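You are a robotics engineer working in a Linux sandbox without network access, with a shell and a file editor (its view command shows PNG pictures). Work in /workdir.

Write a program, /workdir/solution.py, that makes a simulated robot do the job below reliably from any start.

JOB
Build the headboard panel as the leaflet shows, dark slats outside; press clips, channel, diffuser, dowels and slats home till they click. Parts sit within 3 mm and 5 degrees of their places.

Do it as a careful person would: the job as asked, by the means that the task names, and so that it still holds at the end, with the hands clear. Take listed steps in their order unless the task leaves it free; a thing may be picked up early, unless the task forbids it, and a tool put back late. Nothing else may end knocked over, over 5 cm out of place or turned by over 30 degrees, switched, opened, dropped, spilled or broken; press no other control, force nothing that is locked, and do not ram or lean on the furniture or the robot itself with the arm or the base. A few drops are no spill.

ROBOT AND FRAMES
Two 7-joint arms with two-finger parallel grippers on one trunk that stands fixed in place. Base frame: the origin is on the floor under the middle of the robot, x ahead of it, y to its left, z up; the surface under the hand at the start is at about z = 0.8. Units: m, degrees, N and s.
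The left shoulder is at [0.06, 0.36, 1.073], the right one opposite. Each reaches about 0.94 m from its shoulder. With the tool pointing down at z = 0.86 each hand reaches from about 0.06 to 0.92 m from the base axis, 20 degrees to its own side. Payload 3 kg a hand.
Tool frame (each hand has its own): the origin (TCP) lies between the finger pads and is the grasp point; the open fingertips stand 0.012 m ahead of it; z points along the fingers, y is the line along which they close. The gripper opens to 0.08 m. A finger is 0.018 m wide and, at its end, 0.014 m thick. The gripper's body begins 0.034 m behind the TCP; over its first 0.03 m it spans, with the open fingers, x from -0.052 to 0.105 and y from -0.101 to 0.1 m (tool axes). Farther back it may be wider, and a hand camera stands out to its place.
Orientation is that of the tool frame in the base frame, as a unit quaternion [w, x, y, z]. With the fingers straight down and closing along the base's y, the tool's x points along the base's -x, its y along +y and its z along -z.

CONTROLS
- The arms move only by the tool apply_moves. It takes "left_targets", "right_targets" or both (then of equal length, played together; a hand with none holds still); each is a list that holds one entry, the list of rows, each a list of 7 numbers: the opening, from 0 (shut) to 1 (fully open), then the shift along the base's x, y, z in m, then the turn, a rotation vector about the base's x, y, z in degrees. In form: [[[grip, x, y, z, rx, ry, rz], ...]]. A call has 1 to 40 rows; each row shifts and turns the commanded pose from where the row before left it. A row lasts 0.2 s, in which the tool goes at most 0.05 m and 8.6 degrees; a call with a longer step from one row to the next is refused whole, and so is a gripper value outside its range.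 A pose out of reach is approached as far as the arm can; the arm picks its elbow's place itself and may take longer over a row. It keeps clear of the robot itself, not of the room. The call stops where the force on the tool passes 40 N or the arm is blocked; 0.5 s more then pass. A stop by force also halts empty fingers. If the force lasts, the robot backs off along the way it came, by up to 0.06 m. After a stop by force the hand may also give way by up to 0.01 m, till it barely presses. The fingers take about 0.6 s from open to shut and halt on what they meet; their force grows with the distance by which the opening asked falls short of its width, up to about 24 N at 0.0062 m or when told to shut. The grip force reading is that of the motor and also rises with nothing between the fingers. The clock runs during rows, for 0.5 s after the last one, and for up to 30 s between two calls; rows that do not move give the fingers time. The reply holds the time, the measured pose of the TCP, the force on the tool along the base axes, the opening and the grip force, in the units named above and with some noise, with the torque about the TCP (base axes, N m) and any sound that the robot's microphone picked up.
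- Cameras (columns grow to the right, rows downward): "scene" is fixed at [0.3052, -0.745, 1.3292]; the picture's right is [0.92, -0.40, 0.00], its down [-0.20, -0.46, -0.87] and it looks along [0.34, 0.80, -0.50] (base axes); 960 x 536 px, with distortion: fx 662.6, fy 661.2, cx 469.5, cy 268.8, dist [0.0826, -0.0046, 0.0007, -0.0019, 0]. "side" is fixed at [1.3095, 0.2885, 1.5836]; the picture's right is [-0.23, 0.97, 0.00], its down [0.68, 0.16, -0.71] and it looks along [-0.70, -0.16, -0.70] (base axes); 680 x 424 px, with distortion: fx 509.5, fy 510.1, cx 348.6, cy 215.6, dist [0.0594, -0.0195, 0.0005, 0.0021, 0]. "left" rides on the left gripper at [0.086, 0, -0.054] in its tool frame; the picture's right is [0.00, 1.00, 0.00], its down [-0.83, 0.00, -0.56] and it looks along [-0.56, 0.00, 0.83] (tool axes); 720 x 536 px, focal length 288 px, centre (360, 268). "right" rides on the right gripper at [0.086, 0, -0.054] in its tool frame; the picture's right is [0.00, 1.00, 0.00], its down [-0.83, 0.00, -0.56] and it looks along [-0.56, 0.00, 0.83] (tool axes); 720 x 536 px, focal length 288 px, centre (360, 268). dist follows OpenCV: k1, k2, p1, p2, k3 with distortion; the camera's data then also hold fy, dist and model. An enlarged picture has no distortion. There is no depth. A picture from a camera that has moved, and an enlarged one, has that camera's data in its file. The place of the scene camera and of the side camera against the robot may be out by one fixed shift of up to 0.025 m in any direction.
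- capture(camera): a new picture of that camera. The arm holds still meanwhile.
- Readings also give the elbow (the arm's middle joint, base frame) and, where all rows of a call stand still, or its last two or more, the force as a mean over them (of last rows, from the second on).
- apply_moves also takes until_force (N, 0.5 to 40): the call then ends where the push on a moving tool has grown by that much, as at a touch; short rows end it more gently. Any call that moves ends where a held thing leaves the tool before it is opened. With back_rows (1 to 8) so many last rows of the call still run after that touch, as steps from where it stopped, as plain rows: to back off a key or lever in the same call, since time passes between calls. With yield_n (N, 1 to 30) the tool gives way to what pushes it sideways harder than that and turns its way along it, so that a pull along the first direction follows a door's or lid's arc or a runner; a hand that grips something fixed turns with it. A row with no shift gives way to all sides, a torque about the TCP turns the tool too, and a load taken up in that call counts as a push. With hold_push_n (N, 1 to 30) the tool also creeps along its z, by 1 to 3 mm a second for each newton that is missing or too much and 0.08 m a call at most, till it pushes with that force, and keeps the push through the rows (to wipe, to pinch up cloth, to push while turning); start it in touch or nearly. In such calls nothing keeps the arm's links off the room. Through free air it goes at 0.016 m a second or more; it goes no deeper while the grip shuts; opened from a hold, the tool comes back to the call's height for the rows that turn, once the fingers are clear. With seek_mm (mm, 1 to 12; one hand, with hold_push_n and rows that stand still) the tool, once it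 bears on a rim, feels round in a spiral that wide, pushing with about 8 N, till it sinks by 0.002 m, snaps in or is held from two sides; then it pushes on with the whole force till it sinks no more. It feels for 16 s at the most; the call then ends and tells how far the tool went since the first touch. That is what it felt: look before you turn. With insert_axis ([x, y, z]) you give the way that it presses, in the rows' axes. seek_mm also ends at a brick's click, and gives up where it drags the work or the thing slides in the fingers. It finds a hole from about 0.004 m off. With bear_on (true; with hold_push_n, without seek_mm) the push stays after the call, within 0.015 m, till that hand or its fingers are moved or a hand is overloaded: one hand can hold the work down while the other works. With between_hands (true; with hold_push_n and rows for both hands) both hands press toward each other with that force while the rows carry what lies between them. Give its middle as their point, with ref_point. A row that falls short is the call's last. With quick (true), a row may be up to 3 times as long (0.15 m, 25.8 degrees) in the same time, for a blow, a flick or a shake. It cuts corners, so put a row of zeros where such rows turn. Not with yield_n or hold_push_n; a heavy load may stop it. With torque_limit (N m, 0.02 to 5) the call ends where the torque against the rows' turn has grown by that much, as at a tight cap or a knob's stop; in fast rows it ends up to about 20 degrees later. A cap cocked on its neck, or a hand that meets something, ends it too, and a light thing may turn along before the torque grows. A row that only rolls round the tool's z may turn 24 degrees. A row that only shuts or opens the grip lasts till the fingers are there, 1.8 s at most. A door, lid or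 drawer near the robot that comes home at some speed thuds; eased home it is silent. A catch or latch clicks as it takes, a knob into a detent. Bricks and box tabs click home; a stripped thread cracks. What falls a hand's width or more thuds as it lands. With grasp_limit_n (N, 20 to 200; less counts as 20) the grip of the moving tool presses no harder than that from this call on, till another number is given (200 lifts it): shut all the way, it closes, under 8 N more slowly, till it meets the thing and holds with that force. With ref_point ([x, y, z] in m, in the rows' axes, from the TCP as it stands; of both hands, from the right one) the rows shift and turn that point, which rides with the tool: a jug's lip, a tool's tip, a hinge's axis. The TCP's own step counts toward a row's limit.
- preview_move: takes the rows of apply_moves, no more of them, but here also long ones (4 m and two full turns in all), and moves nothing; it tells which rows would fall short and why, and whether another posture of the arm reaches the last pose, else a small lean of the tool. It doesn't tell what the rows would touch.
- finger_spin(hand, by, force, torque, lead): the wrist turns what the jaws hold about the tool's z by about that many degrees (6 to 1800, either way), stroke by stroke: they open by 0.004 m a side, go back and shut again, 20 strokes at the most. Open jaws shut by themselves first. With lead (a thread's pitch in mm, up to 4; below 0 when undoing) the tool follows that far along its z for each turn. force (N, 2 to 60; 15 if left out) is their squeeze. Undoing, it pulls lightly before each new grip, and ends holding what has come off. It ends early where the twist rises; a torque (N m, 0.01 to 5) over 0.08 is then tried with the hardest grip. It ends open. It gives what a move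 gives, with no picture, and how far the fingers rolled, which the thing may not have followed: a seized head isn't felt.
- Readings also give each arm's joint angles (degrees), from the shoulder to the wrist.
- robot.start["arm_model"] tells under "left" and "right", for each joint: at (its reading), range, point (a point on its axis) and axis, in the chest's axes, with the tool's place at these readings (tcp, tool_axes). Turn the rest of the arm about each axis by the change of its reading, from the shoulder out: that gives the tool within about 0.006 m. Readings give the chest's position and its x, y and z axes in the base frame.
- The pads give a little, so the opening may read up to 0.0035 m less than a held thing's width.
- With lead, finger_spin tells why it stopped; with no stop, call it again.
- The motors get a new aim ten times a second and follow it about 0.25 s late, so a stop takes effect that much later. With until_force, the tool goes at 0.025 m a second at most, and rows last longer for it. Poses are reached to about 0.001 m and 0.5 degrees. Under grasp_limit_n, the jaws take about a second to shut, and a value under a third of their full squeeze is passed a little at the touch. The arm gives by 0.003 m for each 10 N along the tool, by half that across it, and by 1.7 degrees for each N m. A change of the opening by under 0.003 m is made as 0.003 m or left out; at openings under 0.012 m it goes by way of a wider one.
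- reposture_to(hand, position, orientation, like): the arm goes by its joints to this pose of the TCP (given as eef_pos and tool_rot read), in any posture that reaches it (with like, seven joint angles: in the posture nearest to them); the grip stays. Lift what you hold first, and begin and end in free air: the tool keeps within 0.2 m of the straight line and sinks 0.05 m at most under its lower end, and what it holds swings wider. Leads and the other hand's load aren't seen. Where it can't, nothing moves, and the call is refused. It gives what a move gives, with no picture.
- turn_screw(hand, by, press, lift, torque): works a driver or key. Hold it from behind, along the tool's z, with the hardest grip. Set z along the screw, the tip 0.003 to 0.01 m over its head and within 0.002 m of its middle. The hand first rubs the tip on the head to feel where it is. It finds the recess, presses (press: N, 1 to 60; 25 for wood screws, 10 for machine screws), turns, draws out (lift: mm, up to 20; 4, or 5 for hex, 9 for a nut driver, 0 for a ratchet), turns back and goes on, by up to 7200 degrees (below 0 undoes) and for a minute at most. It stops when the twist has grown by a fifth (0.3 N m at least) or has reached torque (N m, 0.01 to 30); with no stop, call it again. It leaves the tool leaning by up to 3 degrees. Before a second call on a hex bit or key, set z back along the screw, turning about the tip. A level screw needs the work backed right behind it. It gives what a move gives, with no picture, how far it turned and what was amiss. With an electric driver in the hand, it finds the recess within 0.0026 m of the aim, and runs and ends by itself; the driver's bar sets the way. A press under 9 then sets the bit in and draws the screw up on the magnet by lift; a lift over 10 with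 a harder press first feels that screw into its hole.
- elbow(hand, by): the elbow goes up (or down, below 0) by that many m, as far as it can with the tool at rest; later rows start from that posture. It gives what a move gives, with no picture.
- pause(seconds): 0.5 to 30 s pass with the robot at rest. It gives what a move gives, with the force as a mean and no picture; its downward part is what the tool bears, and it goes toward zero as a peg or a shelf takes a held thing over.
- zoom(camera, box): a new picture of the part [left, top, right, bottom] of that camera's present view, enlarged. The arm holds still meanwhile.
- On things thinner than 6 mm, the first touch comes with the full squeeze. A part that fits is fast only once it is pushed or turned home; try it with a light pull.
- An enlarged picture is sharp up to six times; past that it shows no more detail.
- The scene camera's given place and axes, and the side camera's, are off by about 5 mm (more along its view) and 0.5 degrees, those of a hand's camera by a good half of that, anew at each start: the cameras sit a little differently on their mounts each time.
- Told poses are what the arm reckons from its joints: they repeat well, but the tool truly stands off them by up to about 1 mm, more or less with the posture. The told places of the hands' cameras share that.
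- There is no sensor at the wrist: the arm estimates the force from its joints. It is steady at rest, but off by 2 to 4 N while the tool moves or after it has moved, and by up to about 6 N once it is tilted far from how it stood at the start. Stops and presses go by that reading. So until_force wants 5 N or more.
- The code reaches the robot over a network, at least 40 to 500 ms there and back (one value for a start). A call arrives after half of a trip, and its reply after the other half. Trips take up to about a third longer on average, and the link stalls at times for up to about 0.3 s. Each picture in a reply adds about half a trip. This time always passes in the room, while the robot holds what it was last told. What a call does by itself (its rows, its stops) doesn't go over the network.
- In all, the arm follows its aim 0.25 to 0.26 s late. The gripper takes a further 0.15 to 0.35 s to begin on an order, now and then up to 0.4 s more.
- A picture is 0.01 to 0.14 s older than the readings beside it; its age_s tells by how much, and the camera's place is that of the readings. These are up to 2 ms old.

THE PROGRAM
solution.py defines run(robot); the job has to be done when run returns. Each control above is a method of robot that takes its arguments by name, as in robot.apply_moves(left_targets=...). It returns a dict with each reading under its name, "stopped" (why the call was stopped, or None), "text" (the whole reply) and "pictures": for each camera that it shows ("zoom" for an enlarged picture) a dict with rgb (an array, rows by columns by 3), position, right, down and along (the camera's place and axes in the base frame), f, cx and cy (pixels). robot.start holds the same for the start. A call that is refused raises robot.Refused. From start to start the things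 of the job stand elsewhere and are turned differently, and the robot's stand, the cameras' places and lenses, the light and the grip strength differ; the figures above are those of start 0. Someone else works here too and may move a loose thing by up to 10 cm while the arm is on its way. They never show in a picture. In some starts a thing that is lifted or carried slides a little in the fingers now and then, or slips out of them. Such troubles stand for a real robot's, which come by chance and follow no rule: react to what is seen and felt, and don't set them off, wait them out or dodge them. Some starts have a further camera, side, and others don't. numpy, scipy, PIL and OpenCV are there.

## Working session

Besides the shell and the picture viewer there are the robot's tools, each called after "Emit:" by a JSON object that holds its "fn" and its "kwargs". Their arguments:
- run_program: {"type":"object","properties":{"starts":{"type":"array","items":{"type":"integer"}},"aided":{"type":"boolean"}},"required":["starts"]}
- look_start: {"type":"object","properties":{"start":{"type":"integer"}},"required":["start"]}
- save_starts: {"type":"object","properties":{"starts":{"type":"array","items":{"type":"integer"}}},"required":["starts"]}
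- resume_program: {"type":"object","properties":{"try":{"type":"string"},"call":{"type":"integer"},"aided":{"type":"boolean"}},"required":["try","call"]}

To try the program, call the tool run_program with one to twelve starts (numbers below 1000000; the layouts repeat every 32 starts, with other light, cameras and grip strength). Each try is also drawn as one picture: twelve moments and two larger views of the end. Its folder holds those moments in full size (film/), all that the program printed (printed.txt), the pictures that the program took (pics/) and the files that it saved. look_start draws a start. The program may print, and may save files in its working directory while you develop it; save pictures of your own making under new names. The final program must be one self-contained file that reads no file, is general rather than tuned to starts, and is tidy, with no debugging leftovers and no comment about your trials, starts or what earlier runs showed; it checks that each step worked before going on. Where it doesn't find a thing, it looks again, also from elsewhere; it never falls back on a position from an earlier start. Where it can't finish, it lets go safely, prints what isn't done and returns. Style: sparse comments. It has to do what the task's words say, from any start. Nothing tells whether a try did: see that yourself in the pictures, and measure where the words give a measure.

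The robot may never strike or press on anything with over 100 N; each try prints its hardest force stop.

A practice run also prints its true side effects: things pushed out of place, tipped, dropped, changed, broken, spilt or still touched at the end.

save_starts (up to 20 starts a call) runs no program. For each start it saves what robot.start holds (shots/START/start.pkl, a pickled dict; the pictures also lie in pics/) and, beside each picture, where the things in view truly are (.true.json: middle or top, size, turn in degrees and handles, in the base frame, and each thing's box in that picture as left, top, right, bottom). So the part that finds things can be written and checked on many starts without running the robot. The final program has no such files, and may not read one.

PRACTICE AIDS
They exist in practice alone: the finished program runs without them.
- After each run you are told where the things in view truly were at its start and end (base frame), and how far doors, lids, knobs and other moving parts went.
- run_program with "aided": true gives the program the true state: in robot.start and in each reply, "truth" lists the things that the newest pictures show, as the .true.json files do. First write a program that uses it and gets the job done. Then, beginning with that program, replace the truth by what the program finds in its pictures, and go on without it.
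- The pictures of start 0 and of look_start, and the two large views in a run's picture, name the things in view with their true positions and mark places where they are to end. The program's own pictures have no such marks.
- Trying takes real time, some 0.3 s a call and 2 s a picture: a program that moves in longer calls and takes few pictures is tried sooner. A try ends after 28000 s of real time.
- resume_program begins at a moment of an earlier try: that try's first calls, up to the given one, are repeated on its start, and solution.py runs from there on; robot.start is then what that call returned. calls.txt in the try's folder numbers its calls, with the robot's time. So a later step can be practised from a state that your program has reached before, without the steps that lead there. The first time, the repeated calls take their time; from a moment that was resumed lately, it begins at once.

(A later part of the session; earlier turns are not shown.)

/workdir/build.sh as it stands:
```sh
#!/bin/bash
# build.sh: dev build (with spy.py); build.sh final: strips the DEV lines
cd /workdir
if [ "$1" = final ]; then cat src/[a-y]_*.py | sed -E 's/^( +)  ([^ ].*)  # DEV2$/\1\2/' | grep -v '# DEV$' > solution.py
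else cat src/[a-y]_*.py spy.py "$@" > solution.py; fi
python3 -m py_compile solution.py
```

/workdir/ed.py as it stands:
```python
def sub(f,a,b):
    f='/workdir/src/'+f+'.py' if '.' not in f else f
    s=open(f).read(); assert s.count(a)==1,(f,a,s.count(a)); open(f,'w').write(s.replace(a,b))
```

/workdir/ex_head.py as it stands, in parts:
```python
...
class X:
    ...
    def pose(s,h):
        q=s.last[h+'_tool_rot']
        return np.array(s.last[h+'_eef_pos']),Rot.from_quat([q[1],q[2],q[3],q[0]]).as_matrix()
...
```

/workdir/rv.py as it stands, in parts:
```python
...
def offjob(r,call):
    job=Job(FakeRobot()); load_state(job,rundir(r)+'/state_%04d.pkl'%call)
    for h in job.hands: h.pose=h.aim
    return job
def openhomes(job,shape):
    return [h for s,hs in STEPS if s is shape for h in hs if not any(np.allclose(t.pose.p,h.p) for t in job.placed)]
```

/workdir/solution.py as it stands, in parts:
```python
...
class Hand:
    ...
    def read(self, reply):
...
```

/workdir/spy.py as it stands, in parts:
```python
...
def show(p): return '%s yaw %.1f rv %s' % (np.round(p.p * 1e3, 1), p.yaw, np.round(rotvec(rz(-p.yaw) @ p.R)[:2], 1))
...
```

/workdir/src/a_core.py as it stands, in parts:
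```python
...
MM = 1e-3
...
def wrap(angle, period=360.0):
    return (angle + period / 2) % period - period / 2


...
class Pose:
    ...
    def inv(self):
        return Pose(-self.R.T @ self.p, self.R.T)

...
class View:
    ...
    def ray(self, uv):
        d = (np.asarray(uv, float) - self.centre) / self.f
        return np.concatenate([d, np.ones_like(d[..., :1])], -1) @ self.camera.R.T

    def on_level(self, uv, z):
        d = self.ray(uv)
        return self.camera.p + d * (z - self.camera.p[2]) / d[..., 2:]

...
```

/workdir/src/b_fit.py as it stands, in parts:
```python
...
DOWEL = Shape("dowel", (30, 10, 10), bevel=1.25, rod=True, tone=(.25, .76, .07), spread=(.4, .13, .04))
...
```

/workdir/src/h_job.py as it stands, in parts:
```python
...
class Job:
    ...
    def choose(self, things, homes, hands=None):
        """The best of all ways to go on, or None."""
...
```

```bash
cd /workdir; cat runs/032_start232/printed.txt | tail -30; grep -n 'TROUBLE\|--- \|survey' runs/032_start232/log.txt | cut -c1-260 | tail -70; cat flips.py
```

```text
Setback: the diffuser does not click.
Setback: no diffuser is found that can be gripped.
Setback: the diffuser does not click.
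Setback: something is in the way of the fingers at the dowel.
Setback: something is in the way of the fingers at the dowel.
Setback: something is in the way of the fingers at the dowel.
Setback: something is in the way of the fingers at the dowel.
Setback: something is in the way of the fingers at the dowel.
Setback: the pale slat does not sit in its place.
Setback: the pale slat does not sit in its place.
Setback: the pale slat does not sit in its place.
Setback: the pale slat does not sit in its place.
Setback: the pale slat does not sit in its place.
The panel is assembled.
26: 129 --- advance clip 2 cpu 33
38: 162 --- advance clip 1 cpu 37
50: 192 --- advance channel 1 cpu 40
62: 221 --- advance diode bar 1 cpu 42
72: 249 --- advance diffuser 1 cpu 44
75: 254 --- advance diffuser 1 cpu 44
84: 289 --- advance diffuser 1 cpu 46
114: 347 TROUBLE the diffuser does not click 
117: 381 survey [('rack', -115, 280, -13, 0.96), ('pale slat', 35, 255, -9, 0.95), ('pale slat', 35, 385, -9, 0.94), ('dark slat', 35, 190, -9, 0.93), ('dark slat', 35, 320, -9, 0.88), ('dowel', 7, 465, -22, 0.85), ('dowel', -129, 478, -22, 0.82), ('dowel', -4
118: 381 --- advance diffuser 1 cpu 67
119: 381 TROUBLE no diffuser is found that can be gripped 
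122: 425 survey [('rack', -115, 280, -13, 0.96), ('pale slat', 35, 255, -9, 0.91), ('pale slat', 35, 385, -9, 0.91), ('dark slat', 35, 320, -9, 0.94), ('dark slat', 35, 190, -9, 0.89), ('diffuser', 1, 3, 25, 0.84), ('dowel', 7, 465, -22, 0.84), ('dowel', -173,
123: 425 --- advance diffuser 1 cpu 94
154: 483 TROUBLE the diffuser does not click 
157: 529 survey [('rack', -114, 280, -13, 0.96), ('pale slat', 35, 385, -9, 0.91), ('pale slat', 35, 255, -9, 0.91), ('dark slat', 35, 320, -9, 0.94), ('dark slat', 35, 190, -9, 0.88), ('diffuser', 2, 1, 21, 0.85), ('dowel', 8, 465, -22, 0.84), ('dowel', -129,
158: 529 --- advance diffuser 1 cpu 111
168: 567 --- advance diffuser 1 cpu 113
180: 592 --- advance dowel 8 cpu 114
201: 655 --- advance dowel 7 cpu 120
204: 664 TROUBLE something is in the way of the fingers at the dowel 
207: 697 survey [('rack', -115, 280, -13, 0.96), ('pale slat', 36, 255, -9, 0.95), ('pale slat', 36, 385, -9, 0.94), ('dark slat', 35, 190, -9, 0.93), ('dark slat', 35, 320, -9, 0.88), ('dowel', 7, 465, -22, 0.85), ('dowel', -129, 478, -22, 0.81), ('dowel', -4
208: 697 --- advance dowel 7 cpu 135
223: 744 --- advance dowel 6 cpu 140
237: 794 --- advance dowel 5 cpu 144
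256: 847 --- advance dowel 4 cpu 149
275: 899 --- advance dowel 3 cpu 152
280: 921 --- advance dowel 3 cpu 156
299: 978 --- advance dowel 2 cpu 160
304: 996 --- advance dowel 2 cpu 166
307:1004 TROUBLE something is in the way of the fingers at the dowel 
310:1037 survey [('rack', -114, 280, -13, 0.96), ('pale slat', 36, 255, -9, 0.95), ('pale slat', 36, 385, -9, 0.94), ('dark slat', 35, 190, -9, 0.94), ('dark slat', 35, 320, -9, 0.88), ('dowel', 1, 99, 5, 0.81), ('dowel', 2, 109, 5, 0.81)]
311:1037 --- advance dowel 2 cpu 179
316:1052 --- advance dowel 2 cpu 183
319:1060 TROUBLE something is in the way of the fingers at the dowel 
322:1093 survey [('rack', -114, 280, -13, 0.96), ('pale slat', 36, 255, -9, 0.95), ('pale slat', 36, 385, -9, 0.94), ('dark slat', 35, 190, -9, 0.94), ('dark slat', 36, 320, -9, 0.88), ('dowel', 70, 74, 8, 0.84), ('dowel', 61, 74, 8, 0.81)]
323:1093 --- advance dowel 2 cpu 199
328:1109 --- advance dowel 2 cpu 206
331:1117 TROUBLE something is in the way of the fingers at the dowel 
334:1162 survey [('rack', -114, 280, -13, 0.96), ('pale slat', 35, 255, -9, 0.91), ('pale slat', 35, 385, -9, 0.91), ('dark slat', 35, 320, -9, 0.94), ('dark slat', 35, 190, -9, 0.88), ('dowel', 31, 58, 5, 0.85), ('dowel', 41, 58, 5, 0.84)]
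335:1162 --- advance dowel 2 cpu 224
340:1178 --- advance dowel 2 cpu 229
343:1186 TROUBLE something is in the way of the fingers at the dowel 
346:1220 survey [('rack', -114, 280, -13, 0.96), ('pale slat', 36, 255, -9, 0.95), ('pale slat', 35, 385, -9, 0.94), ('dark slat', 36, 190, -9, 0.93), ('dark slat', 36, 320, -9, 0.88), ('dowel', -14, 59, 5, 0.86), ('dowel', -24, 60, 5, 0.84)]
347:1220 --- advance dowel 2 cpu 245
352:1235 --- advance dowel 2 cpu 250
355:1243 TROUBLE something is in the way of the fingers at the dowel 
359:1276 survey [('rack', -114, 280, -13, 0.96), ('pale slat', 36, 255, -9, 0.95), ('pale slat', 36, 385, -9, 0.94), ('dark slat', 35, 190, -9, 0.93), ('dark slat', 36, 320, -9, 0.88), ('dowel', 3, 60, 5, 0.88), ('dowel', 17, 60, 5, 0.84)]
360:1276 --- advance pale slat 2 cpu 266
372:1299 --- advance pale slat 1 cpu 267
375:1304 --- advance pale slat 1 cpu 268
384:1339 --- advance pale slat 1 cpu 270
413:1394 TROUBLE the pale slat does not sit in its place 
416:1427 survey [('rack', -114, 280, -13, 0.96), ('pale slat', 1, 48, 18, 0.9), ('dark slat', 35, 190, -9, 0.93), ('dark slat', 36, 320, -9, 0.88), ('dowel', -127, 106, 1, 0.63), ('dowel', -127, -108, -2, 0.63)]
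417:1427 --- advance pale slat 1 cpu 296
445:1477 TROUBLE the pale slat does not sit in its place 
448:1522 survey [('rack', -114, 280, -13, 0.96), ('pale slat', 0, 46, 17, 0.91), ('dark slat', 36, 320, -9, 0.94), ('dark slat', 36, 190, -9, 0.88), ('dowel', -127, 110, -6, 0.63), ('dowel', -127, -112, -7, 0.63)]
449:1522 --- advance pale slat 1 cpu 318
481:1580 TROUBLE the pale slat does not sit in its place 
484:1625 survey [('rack', -114, 280, -13, 0.96), ('pale slat', 0, 43, 17, 0.91), ('dark slat', 36, 320, -9, 0.94), ('dark slat', 36, 190, -9, 0.89), ('dowel', -129, -111, -3, 0.63), ('dowel', -128, 107, -4, 0.63)]
485:1625 --- advance pale slat 1 cpu 338
515:1680 TROUBLE the pale slat does not sit in its place 
518:1725 survey [('rack', -114, 280, -13, 0.96), ('pale slat', 2, 48, 16, 0.91), ('dark slat', 36, 320, -9, 0.94), ('dark slat', 36, 190, -9, 0.89), ('dowel', -129, -111, -4, 0.63), ('dowel', -129, 105, 0, 0.62)]
519:1725 --- advance pale slat 1 cpu 369
550:1788 TROUBLE the pale slat does not sit in its place 
553:1833 survey [('rack', -114, 280, -13, 0.96), ('pale slat', 1, 46, 17, 0.91), ('dark slat', 36, 320, -9, 0.94), ('dark slat', 36, 190, -9, 0.89), ('dowel', -127, 110, -6, 0.63), ('dowel', -128, -109, -4, 0.63)]
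554:1833 --- advance pale slat 1 cpu 392
584:1889 TROUBLE the pale slat does not sit in its place 
589:1923 survey [('rack', -114, 280, -13, 0.96), ('pale slat', 2, 49, 17, 0.86), ('dark slat', 36, 189, -9, 0.94), ('dark slat', 36, 320, -9, 0.88), ('dowel', -127, 106, 0, 0.63), ('dowel', -127, -109, -3, 0.63)]
590:1923 --- advance dark slat 2 cpu 420
603:1947 --- advance dark slat 1 cpu 422


_inspect, _complete, DONE = Job.inspect, Job.complete, set()
def inspect(job, hand, thing, tool):
    _inspect(job, hand, thing, tool)
    h = int(round(job.robot.start['right_eef_pos'][0] * 1e4 + job.robot.start['left_eef_pos'][1] * 1e4))
    shape = thing.shape
    want = shape is (CHANNEL, DIFFUSER)[h % 2] or shape is (PALE, DARK)[h // 2 % 2] and job.wanted[shape] == 1
    if want and shape not in DONE:
        DONE.add(shape); log('DROP flip', shape.name)
        thing.pose, thing.moved = thing.pose @ OVERTURN, True
Job.inspect = inspect
def complete(job, shape, homes):
    TROUBLES[0] = 8
    try: _complete(job, shape, homes)
    except job.mishaps as e:
        log('FAILED', shape.name, e); job.tried = None; job.recover([]); job.stale = True
        if shape is CHANNEL: SKIP.update((BAR, DIFFUSER))
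SKIP = set()
Job.complete = lambda job, shape, homes: None if shape in SKIP else complete(job, shape, homes)
```

```bash
cd /workdir; cat > t2.py <<'EOF'
from rv import *
import time
for call in (1037,1093,1162,1220):
    job=offjob('032_start232',call)
    things=[t for t in job.loose if t.shape is DOWEL]
    homes=openhomes(job,DOWEL)
    t0=time.time()
    plan=job.choose(things,homes)
    print(call,[show(job.board.inv()@t.pose) for t in things])
    if plan:
        s,h,t,g,d=plan
        print('  ',round(s,1),h.name,things.index(t),'direct',d,'width',g.width,'open',round(g.opening/MM,1),'margin',round(g.margin/MM,1),'tool in thing',t.pose.inv()@g.tool.p/MM, 'yaw',round(wrap(g.tool.yaw-t.pose.yaw)), 'dt',round(time.time()-t0,1))
    else: print('  none')
EOF
python3 t2.py
```

```text
1037 ['[ 0.7 98.5  5. ] yaw -0.4 rv [-0. -0.]', '[  1.7 108.6   5. ] yaw -0.0 rv [ 0. -0.]']
   4.9 left 1 direct False width None open 40.0 margin 4.0 tool in thing [0.  5.5 8.9] yaw 90 dt 2.3
1093 ['[70.  74.5  8.3] yaw 96.1 rv [ -1.6 -17. ]', '[60.8 73.9  7.7] yaw 95.7 rv [ -0.1 -14.3]']
   -2.4 left 1 direct False width None open 37.2 margin 2.2 tool in thing [ 1.4   6.97 13.42] yaw 90 dt 6.1
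1162 ['[31.4 58.5  5. ] yaw 89.7 rv [-0. -0.]', '[41.2 58.3  5. ] yaw 89.3 rv [-0.  0.]']
   5.4 left 0 direct False width None open 38.5 margin 3.5 tool in thing [0.75 5.5  8.9 ] yaw 90 dt 3.0
1220 ['[-13.5  59.2   5. ] yaw 90.0 rv [0. 0.]', '[-23.6  59.7   5. ] yaw 90.0 rv [ 0. -0.]']
   5.4 left 0 direct False width None open 38.5 margin 3.5 tool in thing [ 0.75 -5.5   8.9 ] yaw 90 dt 3.6
```

```bash
cd /workdir; cat spy.py; cat resume.txt; cat ev.py; free -g; df -h /workdir | tail -1; du -sh runs
```

```text
import pickle, os, time, traceback, glob
np.set_printoptions(suppress=True, precision=1, linewidth=200)
LOG = None
CALLS = [0]
META = []
def log(*a):
    global LOG
    if LOG is None: LOG = open('log.txt', 'w', buffering=1)
    print('%4d' % CALLS[0], *a, file=LOG)
def show(p): return '%s yaw %.1f rv %s' % (np.round(p.p * 1e3, 1), p.yaw, np.round(rotvec(rz(-p.yaw) @ p.R)[:2], 1))
def seen(h, v):
    with open('views.pkl', 'ab') as f:
        pickle.dump(dict(call=CALLS[0], hand=h.name, f=v.f, cx=v.centre[0] + .5, cy=v.centre[1] + .5, tp=v.tool.p, tR=v.tool.R, op=v.opening, mp=h.mount.p, mR=h.mount.R, neutral=h.neutral,
                         board=None if h.board is None else (h.board.p, h.board.R), load=None if h.load is None else (h.load.shape.name, h.load.pose.p, h.load.pose.R)), f)
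class Spy:
    def __init__(s, robot):
        s.r = robot; s.Refused = robot.Refused; s.start = robot.start; s.f = open('trace.txt', 'w', buffering=1)
        if 'arm_model' not in s.start: s.start['arm_model'] = pickle.load(open('/workdir/shots/2/start.pkl', 'rb'))['arm_model']
    def __getattr__(s, n):
        def call(**k):
            try: r = getattr(s.r, n)(**k)
            except s.Refused as e:
                print(CALLS[0], n, 'REFUSED', e, file=s.f); raise
            CALLS[0] += 1
            if n not in ('capture', 'zoom'):
                h = k.get('hand') or ('left' if 'left_targets' in k else 'right')
                who = '/'.join(f.name for f in traceback.extract_stack()[-5:-1])
                extra = [l for l in r['text'].split('\n') if not l.startswith(('left', 'right', 'chest', 'clock', 'stops so'))]
                print(CALLS[0], 't%.0f cpu%.0f' % (r['clock'], time.process_time()), who, h[0], np.array(r[h + '_eef_pos']) * 1e3, 'F', np.array(r[h + '_wrist_force']), 'w%.1f' % (r[h + '_gripper_width'] * 1e3),
                      np.round(r[h + '_joint angles'], 2 if 'settle' in who else 0).tolist(), {a: b for a, b in k.items() if a in ('until_force', 'hold_push_n', 'seek_mm')} or '', extra or '', file=s.f)
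            return r
        return call
NAMES = {s.name: s for s in (RACK, RAIL, PALE, DARK, BAR, DIFFUSER, CHANNEL, DOWEL, CLIP)}
def _t(ts): return [(t.shape.name, t.pose.p, t.pose.R, t.worth) for t in ts]
_advance = Job.advance
def advance(job, shape, homes):
    pickle.dump(dict(call=CALLS[0], loose=_t(job.loose), placed=_t(job.placed), wanted={s.name: n for s, n in job.wanted.items()}, board=(job.board.p, job.board.R),
                     hands=[(h.mount.p, h.mount.R, h.board.p, h.board.R, h.neutral, h.grip, h.aim.p, h.aim.R) for h in job.hands]), open('state_%04d.pkl' % CALLS[0], 'wb'))
    log('--- advance', shape.name, len(homes), 'cpu %.0f' % time.process_time())
    return _advance(job, shape, homes)
Job.advance = advance
def load_state(job, f):
    S = pickle.load(open(f, 'rb')); T = lambda l: [Thing(NAMES[n], Pose(p, R), w) for n, p, R, w in l]
    job.loose, job.placed, job.wanted, job.board = T(S['loose']), T(S['placed']), {NAMES[n]: c for n, c in S['wanted'].items()}, Pose(*S['board'])
    for h, c in zip(job.hands, S['hands']):
        h.mount, h.board, h.neutral, h.grip, h.aim = Pose(*c[:2]), Pose(*c[2:4]), c[4], c[5], Pose(*c[6:])
    return S
def restore(job):
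    if job.robot.start['clock'] < .5: return False
    words = open('/workdir/resume.txt').read().split()
    CALLS[0] = load_state(job, words[0])['call']; job.stale = 'stale' in words
    return True
TROUBLES = [0]
def give_up(limit=14):
    TROUBLES[0] += 1
    if TROUBLES[0] >= limit: raise Trouble('DEV LIMIT')
/workdir/runs/027_start166/state_0349.pkl stale
import sys,re,glob
for d in sorted(glob.glob('/workdir/runs/%s*'%sys.argv[1])):
    print('==',d.split('/')[-1]); out=[]; last=None
    for l in open(d+'/log.txt'):
        c=l[:5].strip(); t=l[5:].strip()
        if t.startswith('DROP'): out.append('\n  %s DROP %s:'%(c,t[5:].split(' row')[0]))
        elif t.startswith('TROUBLE'):
            t=t[8:]
            k=[v for a,v in (('slipped','slip'),('left the tool','SLIP'),('not where','notwhere'),('can be gripped','nogrip'),('not right','badgrip'),('in the way of the fingers','fingers'),('in the way','inway'),('not seen well','unseen'),('does not sit','notsit'),('come along','stuck'),('falls short','short'),('stopped','STOP')) if a in t]
            out.append(' %s:%s'%(c,k[0] if k else t[:30]))
        elif t.startswith('FAILED'): out.append(' '+t+'\n ')
        elif t.startswith('--- advance'):
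            k=t[12:].split(' cpu')[0]
            if k!=last and out and not out[-1].startswith(' ok') and 'FAILED' not in out[-1]: out.append(' ok@%s'%c)
            last=k
    print(''.join(out))
               total        used        free      shared  buff/cache   available
Mem:               3           0           3           0           0           3
Swap:              0           0           0
/dev/vda        252G  9.8G   72G  13% /
8.3G	runs
```

```bash
cd /workdir; ./build.sh final; grep -n 'DEV\|log(\|open(\|pickle\|traceback\|give_up\|show(' solution.py; grep -n '#' solution.py; wc -l solution.py; python3 -m pyflakes solution.py 2>&1 | head; sed -n 110,230p src/b_fit.py; cat src/f_job.py
```

```text
136:        gaps = np.log(rgb + 4) - np.float32(self.neutral + shape.tone) @ np.linalg.inv(TONES)
720:    found = np.log(rgb + 4) @ TONES
20:# From the logarithms of red, green and blue to brightness, warmth and yellowness.
1030:# In mm: depths of grip, the grip's place along the part, and the heights over its home at which it is
1031:# still free and at which it has surely entered.
1060:# Width: what the pads hold, if known; span: what they have to pass; ready: the part can be fitted from this grip.
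1816:                # Top and bottom look alike, but the part clicks only the right way up.
1915 solution.py
python3.13: No module named pyflakes
    k = 1 + (peak * slope[:, 1:-1] * np.exp(-1.5 * steps[1:-1] ** 2)).argmax(1)
    a, b, c = (slope[np.arange(len(k)), k + d] for d in (-1, 0, 1))
    offset = (steps[k] + 0.1 * np.clip((a - c) / (2 * (a - 2 * b + c) - 1e-9), -0.5, 0.5)) * span
    weight = peak.any(1) * b ** 2 / (b ** 2 + 0.12 ** 2) * view.inside(line[:, 0]) * view.inside(line[:, -1])
    return uv + normal * offset[:, None], normal, weight


class Thing:
    def __init__(self, shape, pose, worth=1.0):
        self.shape, self.pose, self.worth = shape, pose, worth
        self.moved, self.observer = False, None

    @property
    def top(self):
        return (self.pose @ self.shape.corners)[:, 2].max()

    def distance(self, points):
        """Distance of the points from the thing's hull, below zero inside."""
        gaps = abs(self.pose.inv() @ points)
        if self.shape.rod:
            gaps = np.stack([gaps[..., 0], np.hypot(gaps[..., 1], gaps[..., 2])], -1)
        gaps = gaps - self.shape.size[:gaps.shape[-1]] / 2
        return np.linalg.norm(np.maximum(gaps, 0), axis=-1) + np.minimum(gaps.max(-1), 0)

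    def hides(self, points, eye, margin=-0.5 * MM):
        local = self.pose.inv()
        return blocked(local @ points, local @ eye, self.shape.middles, self.shape.halves + margin)

    def covers(self, points, margin=0.0):
        """Whether the points lie over or under the thing."""
        outline = cv2.convexHull(np.float32(self.pose @ self.shape.corners)[:, :2].copy())[:, 0]
        inward = unit(np.roll(outline, -1, 0) - outline)[:, ::-1] * [-1, 1]
        return (points[..., :2] @ inward.T - (outline * inward).sum(1) > -margin).all(-1)


def in_sight(view, points, others=()):
    seen = view.inside(view.project(points)[0], 4) & ~behind_fingers(view, points)
    for thing in others:
        seen &= ~thing.hides(points, view.camera.p)
    return seen


def visible_edges(shape, pose, view, others=()):
    points, along = shape.edges(pose.inv() @ view.camera.p)
    points, along = pose @ points, along @ pose.R.T
    seen = in_sight(view, points, others)
    return points[seen], along[seen]


def support(shape, pose, views, blur, shifts=np.zeros((1, 3)), others=()):
    """Share of the edges that the pictures show, for each shift; edges along and across count alike."""
    sums, counts = np.zeros((2, len(shifts))), np.zeros((2, 1))
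    for view in views:
        points, along = visible_edges(shape, pose, view, others)
        if len(points) < 5:
            continue
        uv, depth = view.project(points)
        du, dv = (view.project(points + 0.1 * MM * along)[0] - uv).T
        layer = np.round(np.arctan2(du, -dv) / (np.pi / 8)).astype(int) % 8
        u, v = np.round(view.project(points + shifts[:, None])[0]).astype(int).T
        found = view.strokes(blur * view.f / np.median(depth))[layer[:, None], v.clip(0, HEIGHT - 1), u.clip(0, WIDTH - 1)]
        lengthwise = abs(along @ pose.R[:, 0]) > 0.999
        sums += [found[lengthwise].sum(0), found[~lengthwise].sum(0)]
        counts += [[lengthwise.sum()], [(~lengthwise).sum()]]
    return (sums / (counts + 2)).mean(0) / 255


def fit_pose(shape, pose, views, reaches=(3, 1.5, 0.8, 0.5), slack=(20, 20, 20, 20, 20, 20), others=()):
    """Refines a pose on the pictures' edges; slack (mm, degrees; axes as it lies) ties it to where it began.

    Returns the pose and the share of the model's edges that were found.
    """
    prior, axes = pose, as_it_lies(shape, pose)[0].R
    stiffness = np.diag(1 / vec(*slack) ** 2)
    quality = 0.0
    for reach in np.repeat(reaches, 2):
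        J, gaps, weights = [], [], []
        for view in views:
            points, along = visible_edges(shape, pose, view, others)
            if len(points) < 5:
                continue
            target, normal, weight = seek_edges(view, points, along, reach * MM)
            uv, depth = view.project(points)
            slant = ((uv - view.centre) * normal).sum(1, keepdims=True) / view.f
            push = np.c_[normal, -slant] @ view.camera.R.T @ axes
            lever = (points - pose.p) @ axes / MM
            J.append(np.c_[push, np.radians(np.cross(lever, push))])
            gaps.append(((target - uv) * normal).sum(1) * depth / view.f / MM)
            weights.append(weight)
        if not J:
            return pose, 0.0
        J, gaps, weights = map(np.concatenate, (J, gaps, weights))
        drift = np.r_[(pose.p - prior.p) @ axes / MM, rotvec(pose.R @ prior.R.T) @ axes]
        step = np.zeros(6)
        for _ in range(4):
            w = weights / (1 + ((gaps - J @ step) / (0.35 * reach)) ** 2) / (0.6 * reach) ** 2
            step = np.linalg.solve(J.T @ (w[:, None] * J) + stiffness, J.T @ (w * gaps) - stiffness @ drift)
        pose = Pose(pose.p + axes @ step[:3] * MM, turn(axes @ step[3:]) @ pose.R)
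        quality = np.mean(weights * np.exp(-((gaps - J @ step) / max(0.4, reach / 2)) ** 2))
    return pose, quality


RAIL = Shape("rail", (250, 22, 22), holes=[(x, 0, 3.7, -11, 11) for x in (-78, 78)], tone=(-.17, .82, .02))
CLIP = Shape("clip", (15.8, 22.6, 15.8), [(0, 0, -6.05, 15.75, 18.9, 3.6, 0.15), (0, -10.38, 0, 15.75, 1.85, 15.7, 0.15),
                                          (0, 10.38, 0, 15.75, 1.85, 15.7, 0.15)], holes=[(0, 0, 3.5, -7.85, -4.25)],
             tone=(0, .07, -.02), spread=(.7, .12, .04))
CHANNEL = Shape("channel", (190, 18, 15), [(0, 0, -6.6, 190, 14.4, 1.8, 0.4), (0, -8.1, 0, 190, 1.8, 15, 0.5),
                                           (0, 8.1, 0, 190, 1.8, 15, 0.5)], tone=(.1, 0, -.03), spread=(.6, .2, .04))
BAR = Shape("diode bar", (186, 12, 8), [(0, 0, 0, 186, 12.3, 8, 1)] + [(15 * k - 82.5, 0, 4.6, 5.2, 5.2, 0, 0) for k in range(12)],
            tone=(.55, 1.3, .38), spread=(.3, .5, .18))
DIFFUSER = Shape("diffuser", (190, 18, 13), [(0, 0, 1.3, 190, 18, 10.4, 3.2), (0, 0, -4, 188, 13.8, 5, 1.0)],
                 tone=(.73, .19, 0), spread=(.2, .07, .03))
DOWEL = Shape("dowel", (30, 10, 10), bevel=1.25, rod=True, tone=(.25, .76, .07), spread=(.4, .13, .04))
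PALE = Shape("pale slat", (190, 30, 18), holes=[(x, 0, 5.7, -9, 9) for x in (-60, 60)], tone=(.35, .79, .10))
DARK = Shape("dark slat", (190, 30, 18), holes=[(x, 0, 5.7, -9, 9) for x in (-60, 60)], tone=(-.55, .55, -.07),
             spread=(.3, .16, .045))
RACK = Shape("rack", (265, 25.5, 10), holes=[(34 * k - 119, 0, 5.5, -5, 5) for k in range(8)], tone=(.38, .74, .07))


def calibrate(hand):
    """Finds the board with this hand and measures how its camera truly sits."""
    s, board = hand.side, None
    for x, y in ((0.48, 0.06), (0.56, 0.12), (0.42, 0.0), (0.58, 0.0)):
        hand.go(downward((x, s * y, 1.10)))
        board = find_board(hand.look())
        if board is not None:
            break
    else:
        raise Trouble("the board is not found")
    views, tips = [], []
    for shift, yaw, tilt in (((-.03, 0, .17), 0, 0), ((0, s * .03, .15), -s * 70, 0), ((-.03, s * .03, .15), s * 50, 0),
                             ((-.05, s * .04, .13), 0, -22), ((-.06, s * .05, .14), 0, 15), ((-.05, s * .04, .10), 0, 0)):
        hand.go(hand.within_reach(downward(board.p + shift, yaw, tilt)))
        views.append(hand.look(board @ RINGS, 0.025))
    for opening in (0.03, 0.07):
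        hand.set_opening(opening)
        hand.wait()
        tips.append(hand.look(hand.pose @ finger_edges(opening)[0], 0.012))
    hand.set_opening(0.08)
    hand.mount, hand.board, spread = solve_mount(board, views, tips)
    log("calib", hand.name, show(hand.board), "%.2f" % spread)  # DEV
    if spread > 0.3:
        raise Trouble("the %s camera cannot be calibrated" % hand.name)
```

```bash
cd /workdir; cat src/c_hand.py src/d_board.py
```

```text
class Hand:
    """One arm; keeps track of its commanded pose and of its camera's mount."""
    snaps = 0

    def __init__(self, robot, name):
        self.robot, self.name = robot, name
        self.side = 1 if name == "left" else -1
        self.shoulder = vec(*robot.start["chest position"]) + robot.start["arm_model"][name]["point"][0]
        self.mount = Pose(LENS, LENS_AXES)
        self.grip, self.neutral, self.sunk = 1.0, np.zeros(3), 0.0
        self.board = self.load = None
        self.read(robot.start)
        self.aim = self.pose

    def read(self, reply):
        w, x, y, z = reply[self.name + "_tool_rot"]
        self.pose = Pose(reply[self.name + "_eef_pos"], Rotation.from_quat([x, y, z, w]).as_matrix())
        self.width = reply[self.name + "_gripper_width"]
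        self.force = vec(*reply[self.name + "_wrist_force"])
        self.joints = reply[self.name + "_joint angles"]
        self.stopped = reply["stopped"]
        Hand.snaps += "snap" in reply["text"].partition("heard")[2]

    def azimuth(self, p):
        return heading(p - self.shoulder)

    def roll_for(self, p, yaw):
        """Angle of the last joint with the fingers down at this place."""
        return self.side * (yaw - self.azimuth(p))

    @property
    def yaw(self):
        rough = self.azimuth(self.pose.p) + self.side * self.joints[6]
        return rough + wrap(heading(self.pose.R[:, 1]) - 90 - rough)

    def yaw_for(self, pose):
        """The pose's yaw, unwrapped into the last joint's range, or None."""
        for extra in (0, -360, 360):
            yaw = wrap(heading(pose.R[:, 1]) - 90) + extra
            if -198 < self.roll_for(pose.p, yaw) < 108:
                return yaw
        return None

    def stretch(self, pose):
        """Distance from the shoulder to the wrist; the arm is straight at 0.719 m."""
        flange = pose.p - 0.207 * pose.R[:, 2] - self.shoulder
        along = flange @ pose.R[:, 2]
        return np.hypot(np.linalg.norm(flange - along * pose.R[:, 2]) - 0.088, along)

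    def reaches(self, pose, limit=0.700):
        return self.stretch(pose) < limit and self.yaw_for(pose) is not None

    def rows_to(self, start, goal, step, yaw_change=0.0):
        swing = rotvec(goal.R @ (rz(yaw_change) @ start.R).T)
        count = int(max(1, np.ceil(np.linalg.norm(goal.p - start.p) / step),
                        np.ceil((abs(yaw_change) + np.linalg.norm(swing)) / 8)))
        rows, last = [], start.R
        for k in range(1, count + 1):
            R = rz(yaw_change * k / count) @ turn(rz(-yaw_change) @ swing * k / count) @ start.R
            rows.append([self.grip, *((goal.p - start.p) / count), *rotvec(R @ last.T)])
            last = R
        return rows

    def play(self, rows, **options):
        for first in range(0, len(rows), 40):
            part = [[float(v) for v in row] for row in rows[first:first + 40]]
            self.read(self.robot.apply_moves(**{self.name + "_targets": [part]}, **options))
            if self.stopped:
                self.aim = self.pose
                return False
            for row in part:
                self.aim = Pose(self.aim.p + row[1:4], turn(row[4:]) @ self.aim.R)
        return True

    def go(self, *goals, step=0.045):
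        """Moves along straight lines and comes to rest."""
        rows, start, yaw = [], self.aim, self.yaw
        for goal in goals:
            new_yaw = self.yaw_for(goal)
            change = 0.0 if new_yaw is None or abs(new_yaw - yaw) < 30 else new_yaw - yaw
            rows += self.rows_to(start, goal, step, change)
            start, yaw = goal, yaw if new_yaw is None else new_yaw
        if not self.play(rows + self.still(3)):
            raise Trouble("the %s arm was stopped: %s" % (self.name, self.stopped))
        if not self.is_at(goal, 2.5):
            self.aim = self.pose
            self.play(self.rows_to(self.aim, goal, 4 * MM) + self.still(2), until_force=8)
        if not self.is_at(goal, 4):
            raise Trouble("the %s arm falls short" % self.name)

    def still(self, count):
        return [[self.grip] + [0] * 6] * count

    def is_at(self, goal, tolerance):
        """Whether the tool is within so many mm and degrees of the goal."""
        return max(np.linalg.norm(self.pose.p - goal.p) / MM, np.linalg.norm(rotvec(goal.R @ self.pose.R.T))) < tolerance

    def feel(self, goal, step=3 * MM, force=7):
        """Moves slowly and stops at a touch; tells whether the way was free."""
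        return self.play(self.rows_to(self.aim, goal, step), until_force=force)

    def creep(self, goal, force=7):
        """Feels its way to the goal; as the force reading is rough, it gives up only at the second touch."""
        return self.feel(goal, force=force) or self.feel(goal, force=force) or self.is_at(goal, 2)

    def settle(self, goal, tolerance=0.25):
        """Nudges the arm till its reading is at the goal; the wrist moves in jerks, so a slight lean is left."""
        for _ in range(6):
            gap, twist = goal.p - self.pose.p, rotvec(goal.R @ self.pose.R.T)
            twist = twist * (abs(twist) > vec(0.8, 0.8, tolerance))
            if np.linalg.norm(gap * [1, 1, 0.3]) < tolerance * MM and not twist.any():
                break
            if not self.is_at(goal, 4) or not self.is_at(self.aim, 4):
                break
            if not self.play([[self.grip, *gap * 0.7, *twist * 0.6]], until_force=9):
                break

    def push(self, force, moves=np.zeros((7, 6)), **options):
        """Presses down through the moves."""
        if self.pose.R[2, 2] > -0.998:
            options["insert_axis"] = [0.0, 0.0, -1.0]
        self.play([[self.grip, *move] for move in moves], hold_push_n=force, **options)
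        self.aim, self.sunk = self.pose, 0.6 * MM * force

    def ease(self):
        """After a push the commanded pose lies deeper than the tool; one quick row takes that back."""
        if self.sunk:
            self.play([[self.grip, *(UP * self.sunk), 0, 0, 0]] + self.still(2))
            self.aim, self.sunk = self.pose, 0.0

    def within_reach(self, pose):
        """The pose, drawn toward the shoulder if the arm is too short for it."""
        return pose.moved(unit((self.shoulder - pose.p) * [1, 1, 0]) * max(self.stretch(pose) - 0.70, 0))

    @property
    def inward(self):
        """The way against which the arm drifts when it presses down."""
        return unit((self.shoulder - self.pose.p) * [1, 1, 0])

    @property
    def holds(self):
        return self.grip == 0 and self.width > 3 * MM

    def repose(self, goal, leaning=False):
        """Goes to the pose by the joints, with the elbow up."""
        azimuth = -self.side * self.azimuth(goal.p)
        wrist = [65, 48, azimuth - 140] if leaning else [0, 50, self.roll_for(goal.p, self.yaw_for(goal))]
        x, y, z, w = Rotation.from_matrix(goal.R).as_quat()
        self.read(self.robot.reposture_to(hand=self.name, position=goal.p.tolist(), orientation=[w, x, y, z],
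                                          like=[float(v) for v in (azimuth, 15, 0, 120, *wrist)]))
        self.aim = goal if self.is_at(goal, 2) else self.pose
        if self.stopped:
            raise Trouble("the %s arm was stopped: %s" % (self.name, self.stopped))

    def wait(self, seconds=0.5):
        self.read(self.robot.pause(seconds=seconds))

    def set_opening(self, width):
        self.grip = float(np.clip(width / 0.08, 0, 1))
        self.play(self.still(4))

    def look(self, points=None, margin=0.0):
        """A picture, enlarged round the given points."""
        box = None
        if points is not None:
            camera = self.pose @ self.mount
            q = (np.reshape(points, (-1, 3)) - camera.p) @ camera.R
            depth = np.maximum(q[:, 2:], 0.02)
            uv, pad = vec(WIDTH, HEIGHT) / 2 + 288.1 * q[:, :2] / depth, 288.1 * margin / depth
            low = np.clip((uv - pad).min(0), 0, [WIDTH, HEIGHT])
            high = np.clip((uv + pad).max(0), 0, [WIDTH, HEIGHT])
            share = max(((high - low) / [WIDTH, HEIGHT]).max(), 1 / 6)
            if share < 0.9:
                size = share * vec(WIDTH, HEIGHT)
                corner = np.clip((low + high - size) / 2, 0, vec(WIDTH, HEIGHT) - size)
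                box = [float(v) for v in (*corner, *(corner + size))]
        if box is None:
            picture = self.robot.capture(camera=self.name)["pictures"][self.name]
        else:
            picture = self.robot.zoom(camera=self.name, box=box)["pictures"]["zoom"]
        axes = np.array([picture["right"], picture["down"], picture["along"]]).T
        view = View(picture, Pose(self.pose.p, Rotation.from_matrix(axes @ LENS_AXES.T).as_matrix()), self)
        seen(self, view)  # DEV
        return view


RINGS = MM * np.array([[x, y, 0] for x in (-60, 60) for y in (-104, -52, 52, 104)], float)

RING_EDGES = Shape("rings", (240, 250, 0), [], holes=[(x, y, 7.8, 0, 0) for x, y, _ in RINGS / MM])


def ring_map(view, grid, step):
    radius = np.hypot(*np.mgrid[-12:13, -12:13]) * step
    size = int(10.5 * MM / step)
    template = (abs(radius - 6.7 * MM) < 1.2 * MM).astype(np.float32)[12 - size:13 + size, 12 - size:13 + size]
    uv = view.project(grid)[0]
    rgb = view.colours(uv) * view.inside(uv)[..., None]
    warm = np.pad(rgb[..., 0] - 0.6 * rgb[..., 2], size, mode="edge").astype(np.float32)
    return cv2.matchTemplate(warm, template, cv2.TM_CCOEFF_NORMED)


def find_board(view):
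    """Rough pose of the board from the pattern of its eight ringed holes."""
    z, step = 0.827, 1.0 * MM
    grid = level_grid((0.25, -0.45), (0.95, 0.45), step, z)
    spots = peaks(ring_map(view, grid, step), grid, 0.45)[:40] @ [1, 1j, 0]
    pattern, best = RINGS @ [1, 1j, 0], (5, None, None)
    for a in spots:
        for b in spots:
            for i, j in ((0, 2), (1, 3), (4, 6), (5, 7)):
                scale = (b - a) / (pattern[j] - pattern[i])
                if 0.85 < abs(scale) < 1.15 and scale.real > 0:
                    gaps = abs(a + (pattern - pattern[i])[:, None] * scale - spots).min(1)
                    votes = np.clip(1 - (gaps / (6 * MM)) ** 2, 0, 1).sum()
                    if votes > best[0]:
                        best = (votes, a - pattern[i] * scale, scale)
    if best[1] is None:
        return None
    _, middle, scale = best
    eye = view.camera.p
    return Pose(eye + (vec(middle.real, middle.imag, z) - eye) / abs(scale), rz(np.angle(scale, deg=True)))


def find_ring(view, guess, search=8 * MM):
    """Pixel of a ring's centre, from its outer edge, or None."""
    step, half = 0.9 * MM, search + 10 * MM
    if not view.inside(view.project(guess)[0]):
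        return None
    grid = level_grid(guess - half, guess + half, step, guess[2])
    score = ring_map(view, grid, step) * (np.linalg.norm(grid - guess, axis=-1) < search)
    if score.max() < 0.5:
        return None
    centre = grid.reshape(-1, 3)[score.argmax()]
    angles = np.linspace(0, 2 * np.pi, 48, endpoint=False)
    out = np.stack([np.cos(angles), np.sin(angles), 0 * angles], -1)
    radii = np.arange(6.3, 10.0, 0.05) * MM
    terms = np.c_[out[:, :2], np.ones(48)]
    for _ in range(3):
        uv = view.project(centre + out[:, None] * radii[:, None])[0]
        if not view.inside(uv).all():
            return None
        fall = -np.diff(ndi.gaussian_filter1d(view.colours(uv)[..., 0], 4, axis=1), axis=1)
        fall = np.maximum(fall - 0.5 * fall.max(1, keepdims=True), 0) + 1e-9
        edge = fall @ (radii[1:] + radii[:-1]) / 2 / fall.sum(1)
        fit = np.linalg.lstsq(terms, edge, rcond=None)[0]
        centre = centre + [fit[0], fit[1], 0]
    return view.project(centre)[0] if np.std(edge - terms @ fit) < 0.25 * MM else None


def finger_edges(opening):
    """Edges of the fingertips on their faces toward the camera, in the tool frame."""
    points, along = [], []
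    for s in (-1, 1):
        for y in (9.25, 14.2):
            points += [(9, s * (opening / 2 / MM + y), z) for z in np.linspace(-4, 7, 8)]
            along += [(0, 0, 1)] * 8
        points += [(9, s * (opening / 2 / MM + y), 9.57) for y in np.linspace(10.2, 13, 8)]
        along += [(0, 1, 0)] * 8
    return MM * np.array(points), np.array(along, float)


def solve_mount(board, board_views, finger_views):
    """Camera mount and board pose that explain the rings and the fingertips in the pictures."""
    rings = []
    for view in board_views:
        found = [(ring, find_ring(view, board @ ring, 14 * MM)) for ring in RINGS]
        found = [pair for pair in found if pair[1] is not None]
        if len(found) >= 4:
            rings.append((view, *map(np.array, zip(*found))))
    if len(rings) < 4:
        raise Trouble("the board's holes are not seen well enough")
    tips = []

    def errors(x):
        mount = Pose(LENS + x[:3] * MM, turn(x[3:6]) @ LENS_AXES)
        pose = Pose(board.p + x[6:9] * MM, turn(x[9:]) @ board.R)
        for view in board_views + finger_views:
            view.camera = view.tool @ mount
        out = []
        for view, points, pixels in rings:
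            uv, depth = view.project(pose @ points)
            out.append(((uv - pixels) * depth[:, None] / view.f / MM).ravel())
        for view, points, pixels, normal, weight in tips:
            uv, depth = view.project(points)
            out.append(((uv - pixels) * normal).sum(1) * weight * depth / view.f / MM)
        return np.concatenate(out)

    x = least_squares(errors, np.zeros(12)).x
    for reach in (2.0, 1.0, 0.5):
        errors(x)
        tips = []
        for view in finger_views:
            points, along = finger_edges(view.opening)
            points = view.tool @ points
            tips.append((view, points, *seek_edges(view, points, along @ view.tool.R.T, reach * MM)))
        x = least_squares(errors, x, loss="soft_l1", f_scale=0.2).x
    spread = np.median(abs(errors(x)))
    return (Pose(LENS + x[:3] * MM, turn(x[3:6]) @ LENS_AXES),
            Pose(board.p + x[6:9] * MM, rz(x[11]) @ board.R), spread)
```

```bash
cd /workdir; cat > undef.py <<'EOF'
import ast,builtins,symtable
src=open('solution.py').read()
top=symtable.symtable(src,'s','exec')
defined={s.get_name() for s in top.get_symbols() if s.is_assigned() or s.is_imported() or s.is_namespace()}|set(dir(builtins))
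used=set()
def walk(t):
    for s in t.get_symbols():
        if s.is_referenced() and (s.is_global() or t is top):
            used.add(s.get_name())
            if s.get_name() not in defined: print('undefined',s.get_name(),t.get_name())
        if t.get_type()=='function' and s.is_local() and s.is_assigned() and not s.is_referenced() and s.get_name()!='_' and not any(s.get_name() in [x.get_name() for x in c.get_symbols()] for c in t.get_children()): print('unused local',t.get_name(),s.get_name())
    for c in t.get_children(): walk(c)
walk(top)
print('unused globals',defined-set(dir(builtins))-used)
attrs={n.attr for n in ast.walk(ast.parse(src)) if isinstance(n,ast.Attribute)}
print('unused methods',[f.name for c in ast.parse(src).body if isinstance(c,ast.ClassDef) for f in c.body if isinstance(f,ast.FunctionDef) and f.name not in attrs and not f.name.startswith('__')])
print('longest line',max(map(len,src.split('\n'))))
EOF
python3 undef.py; cp solution.py final_b.py; cp -r src src_033; rm -rf runs/02[5-9]* runs/01*
```

```text
unused local strokes kernel
unused local behind_fingers w
unused local rod_edges aside
unused local rod_edges xs
undefined self top
unused local finger_edges s
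unused local finger_edges y
unused local mat_tone points
unused local colour_share top
unused local colour_share points
unused local proposals score
unused local best_views points
unused local refine slack
unused local refine_close slack
unused local refine_held slack
unused local refine_placed slack
unused local find_loose floor
unused local room radius
unused local with_headroom lean
unused local choose scoop
unused local ways_to_slide outline
unused local spots cores
unused local offset found
unused globals {'_', 'run'}
unused methods ['on_level']
longest line 144
```

```bash
cd /workdir; python3 - <<'EOF'
from ed import sub
sub('a_core', '''    def on_level(self, uv, z):
        d = self.ray(uv)
        return self.camera.p + d * (z - self.camera.p[2]) / d[..., 2:]

''', '')
EOF
grep -n 'ray(' src/*.py
```

```text
src/a_core.py:14:UP = np.array([0.0, 0.0, 1.0])
src/a_core.py:17:LENS = np.array([0.086, 0.0, -0.054])
src/a_core.py:18:LENS_AXES = np.array([[0, 1, 0], [-0.82682, 0, -0.56246], [-0.56246, 0, 0.82682]]).T
src/a_core.py:29:    return np.array(values, float)
src/a_core.py:74:        self.p, self.R = np.array(p, float), np.array(R, float)
src/a_core.py:79:        return np.asarray(other) @ self.R.T + self.p
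src/a_core.py:115:    def ray(self, uv):
src/a_core.py:116:        d = (np.asarray(uv, float) - self.centre) / self.f
src/a_core.py:146:            self.cache[key] = np.array([cv2.GaussianBlur(cv2.dilate(np.uint8(m * 255 + 0.5), kernel), (0, 0), key[1] / 2) for m in layers])
src/b_fit.py:14:    boxes = MM * np.array([box for s in (-1, 1) for box in (
src/b_fit.py:31:        self.corners = np.array([[x, y, z] for x in (-.5, .5) for y in (-.5, .5) for z in (-.5, .5)]) * self.size
src/c_hand.py:181:        axes = np.array([picture["right"], picture["down"], picture["along"]]).T
src/d_board.py:1:RINGS = MM * np.array([[x, y, 0] for x in (-60, 60) for y in (-104, -52, 52, 104)], float)
src/d_board.py:73:    return MM * np.array(points), np.array(along, float)
src/e_find.py:37:        axes = np.array([[s, c], [c, -s]])
src/e_find.py:54:    points = pose @ np.array([[x * size[0], y * size[1], top] for x in np.linspace(-.42, .42, 12) for y in (-.25, .25)])
src/e_find.py:115:    scores = np.array([support(shape, pose, views, blur, shifts, others) for pose in poses])
src/g_plan.py:25:FINGER = MM * np.array([(x, y, z) for x in np.linspace(-9, 9, 7) for y, z in (
src/g_plan.py:154:            clear = room(np.array([g.tool @ lean @ GRIPPER_BODY for g in grips]), obstacles) > 4 * MM
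src/g_plan.py:167:    points = np.array([[g.tool @ fingers(g.span + 2 * gap) for gap in gaps] for g in grips])
src/g_plan.py:172:        shut = np.array([g.tool @ fingers((g.width or g.span) - 4 * MM) for g in grips])
src/g_plan.py:209:    free = leeway(np.array([g.tool @ fingers(g.span + 6 * MM) for g in all_grips(thing)]), obstacles) > 2 * MM
src/h_job.py:509:        gaps = np.array([found @ end - home @ end for end in (vec(shape.size[0] / 2, 0, 0) * s for s in (-1, 1))]) / MM
```

```bash
cd /workdir; python3 - <<'EOF'
from ed import sub
sub('a_core', '''    def ray(self, uv):
        d = (np.asarray(uv, float) - self.centre) / self.f
        return np.concatenate([d, np.ones_like(d[..., :1])], -1) @ self.camera.R.T

''', '')
EOF
./build.sh final; python3 undef.py | grep -v 'unused local'; cp solution.py final_b.py; rm -rf src_033; cp -r src src_033
```

```text
undefined self top
unused globals {'_', 'run'}
unused methods []
longest line 144
```

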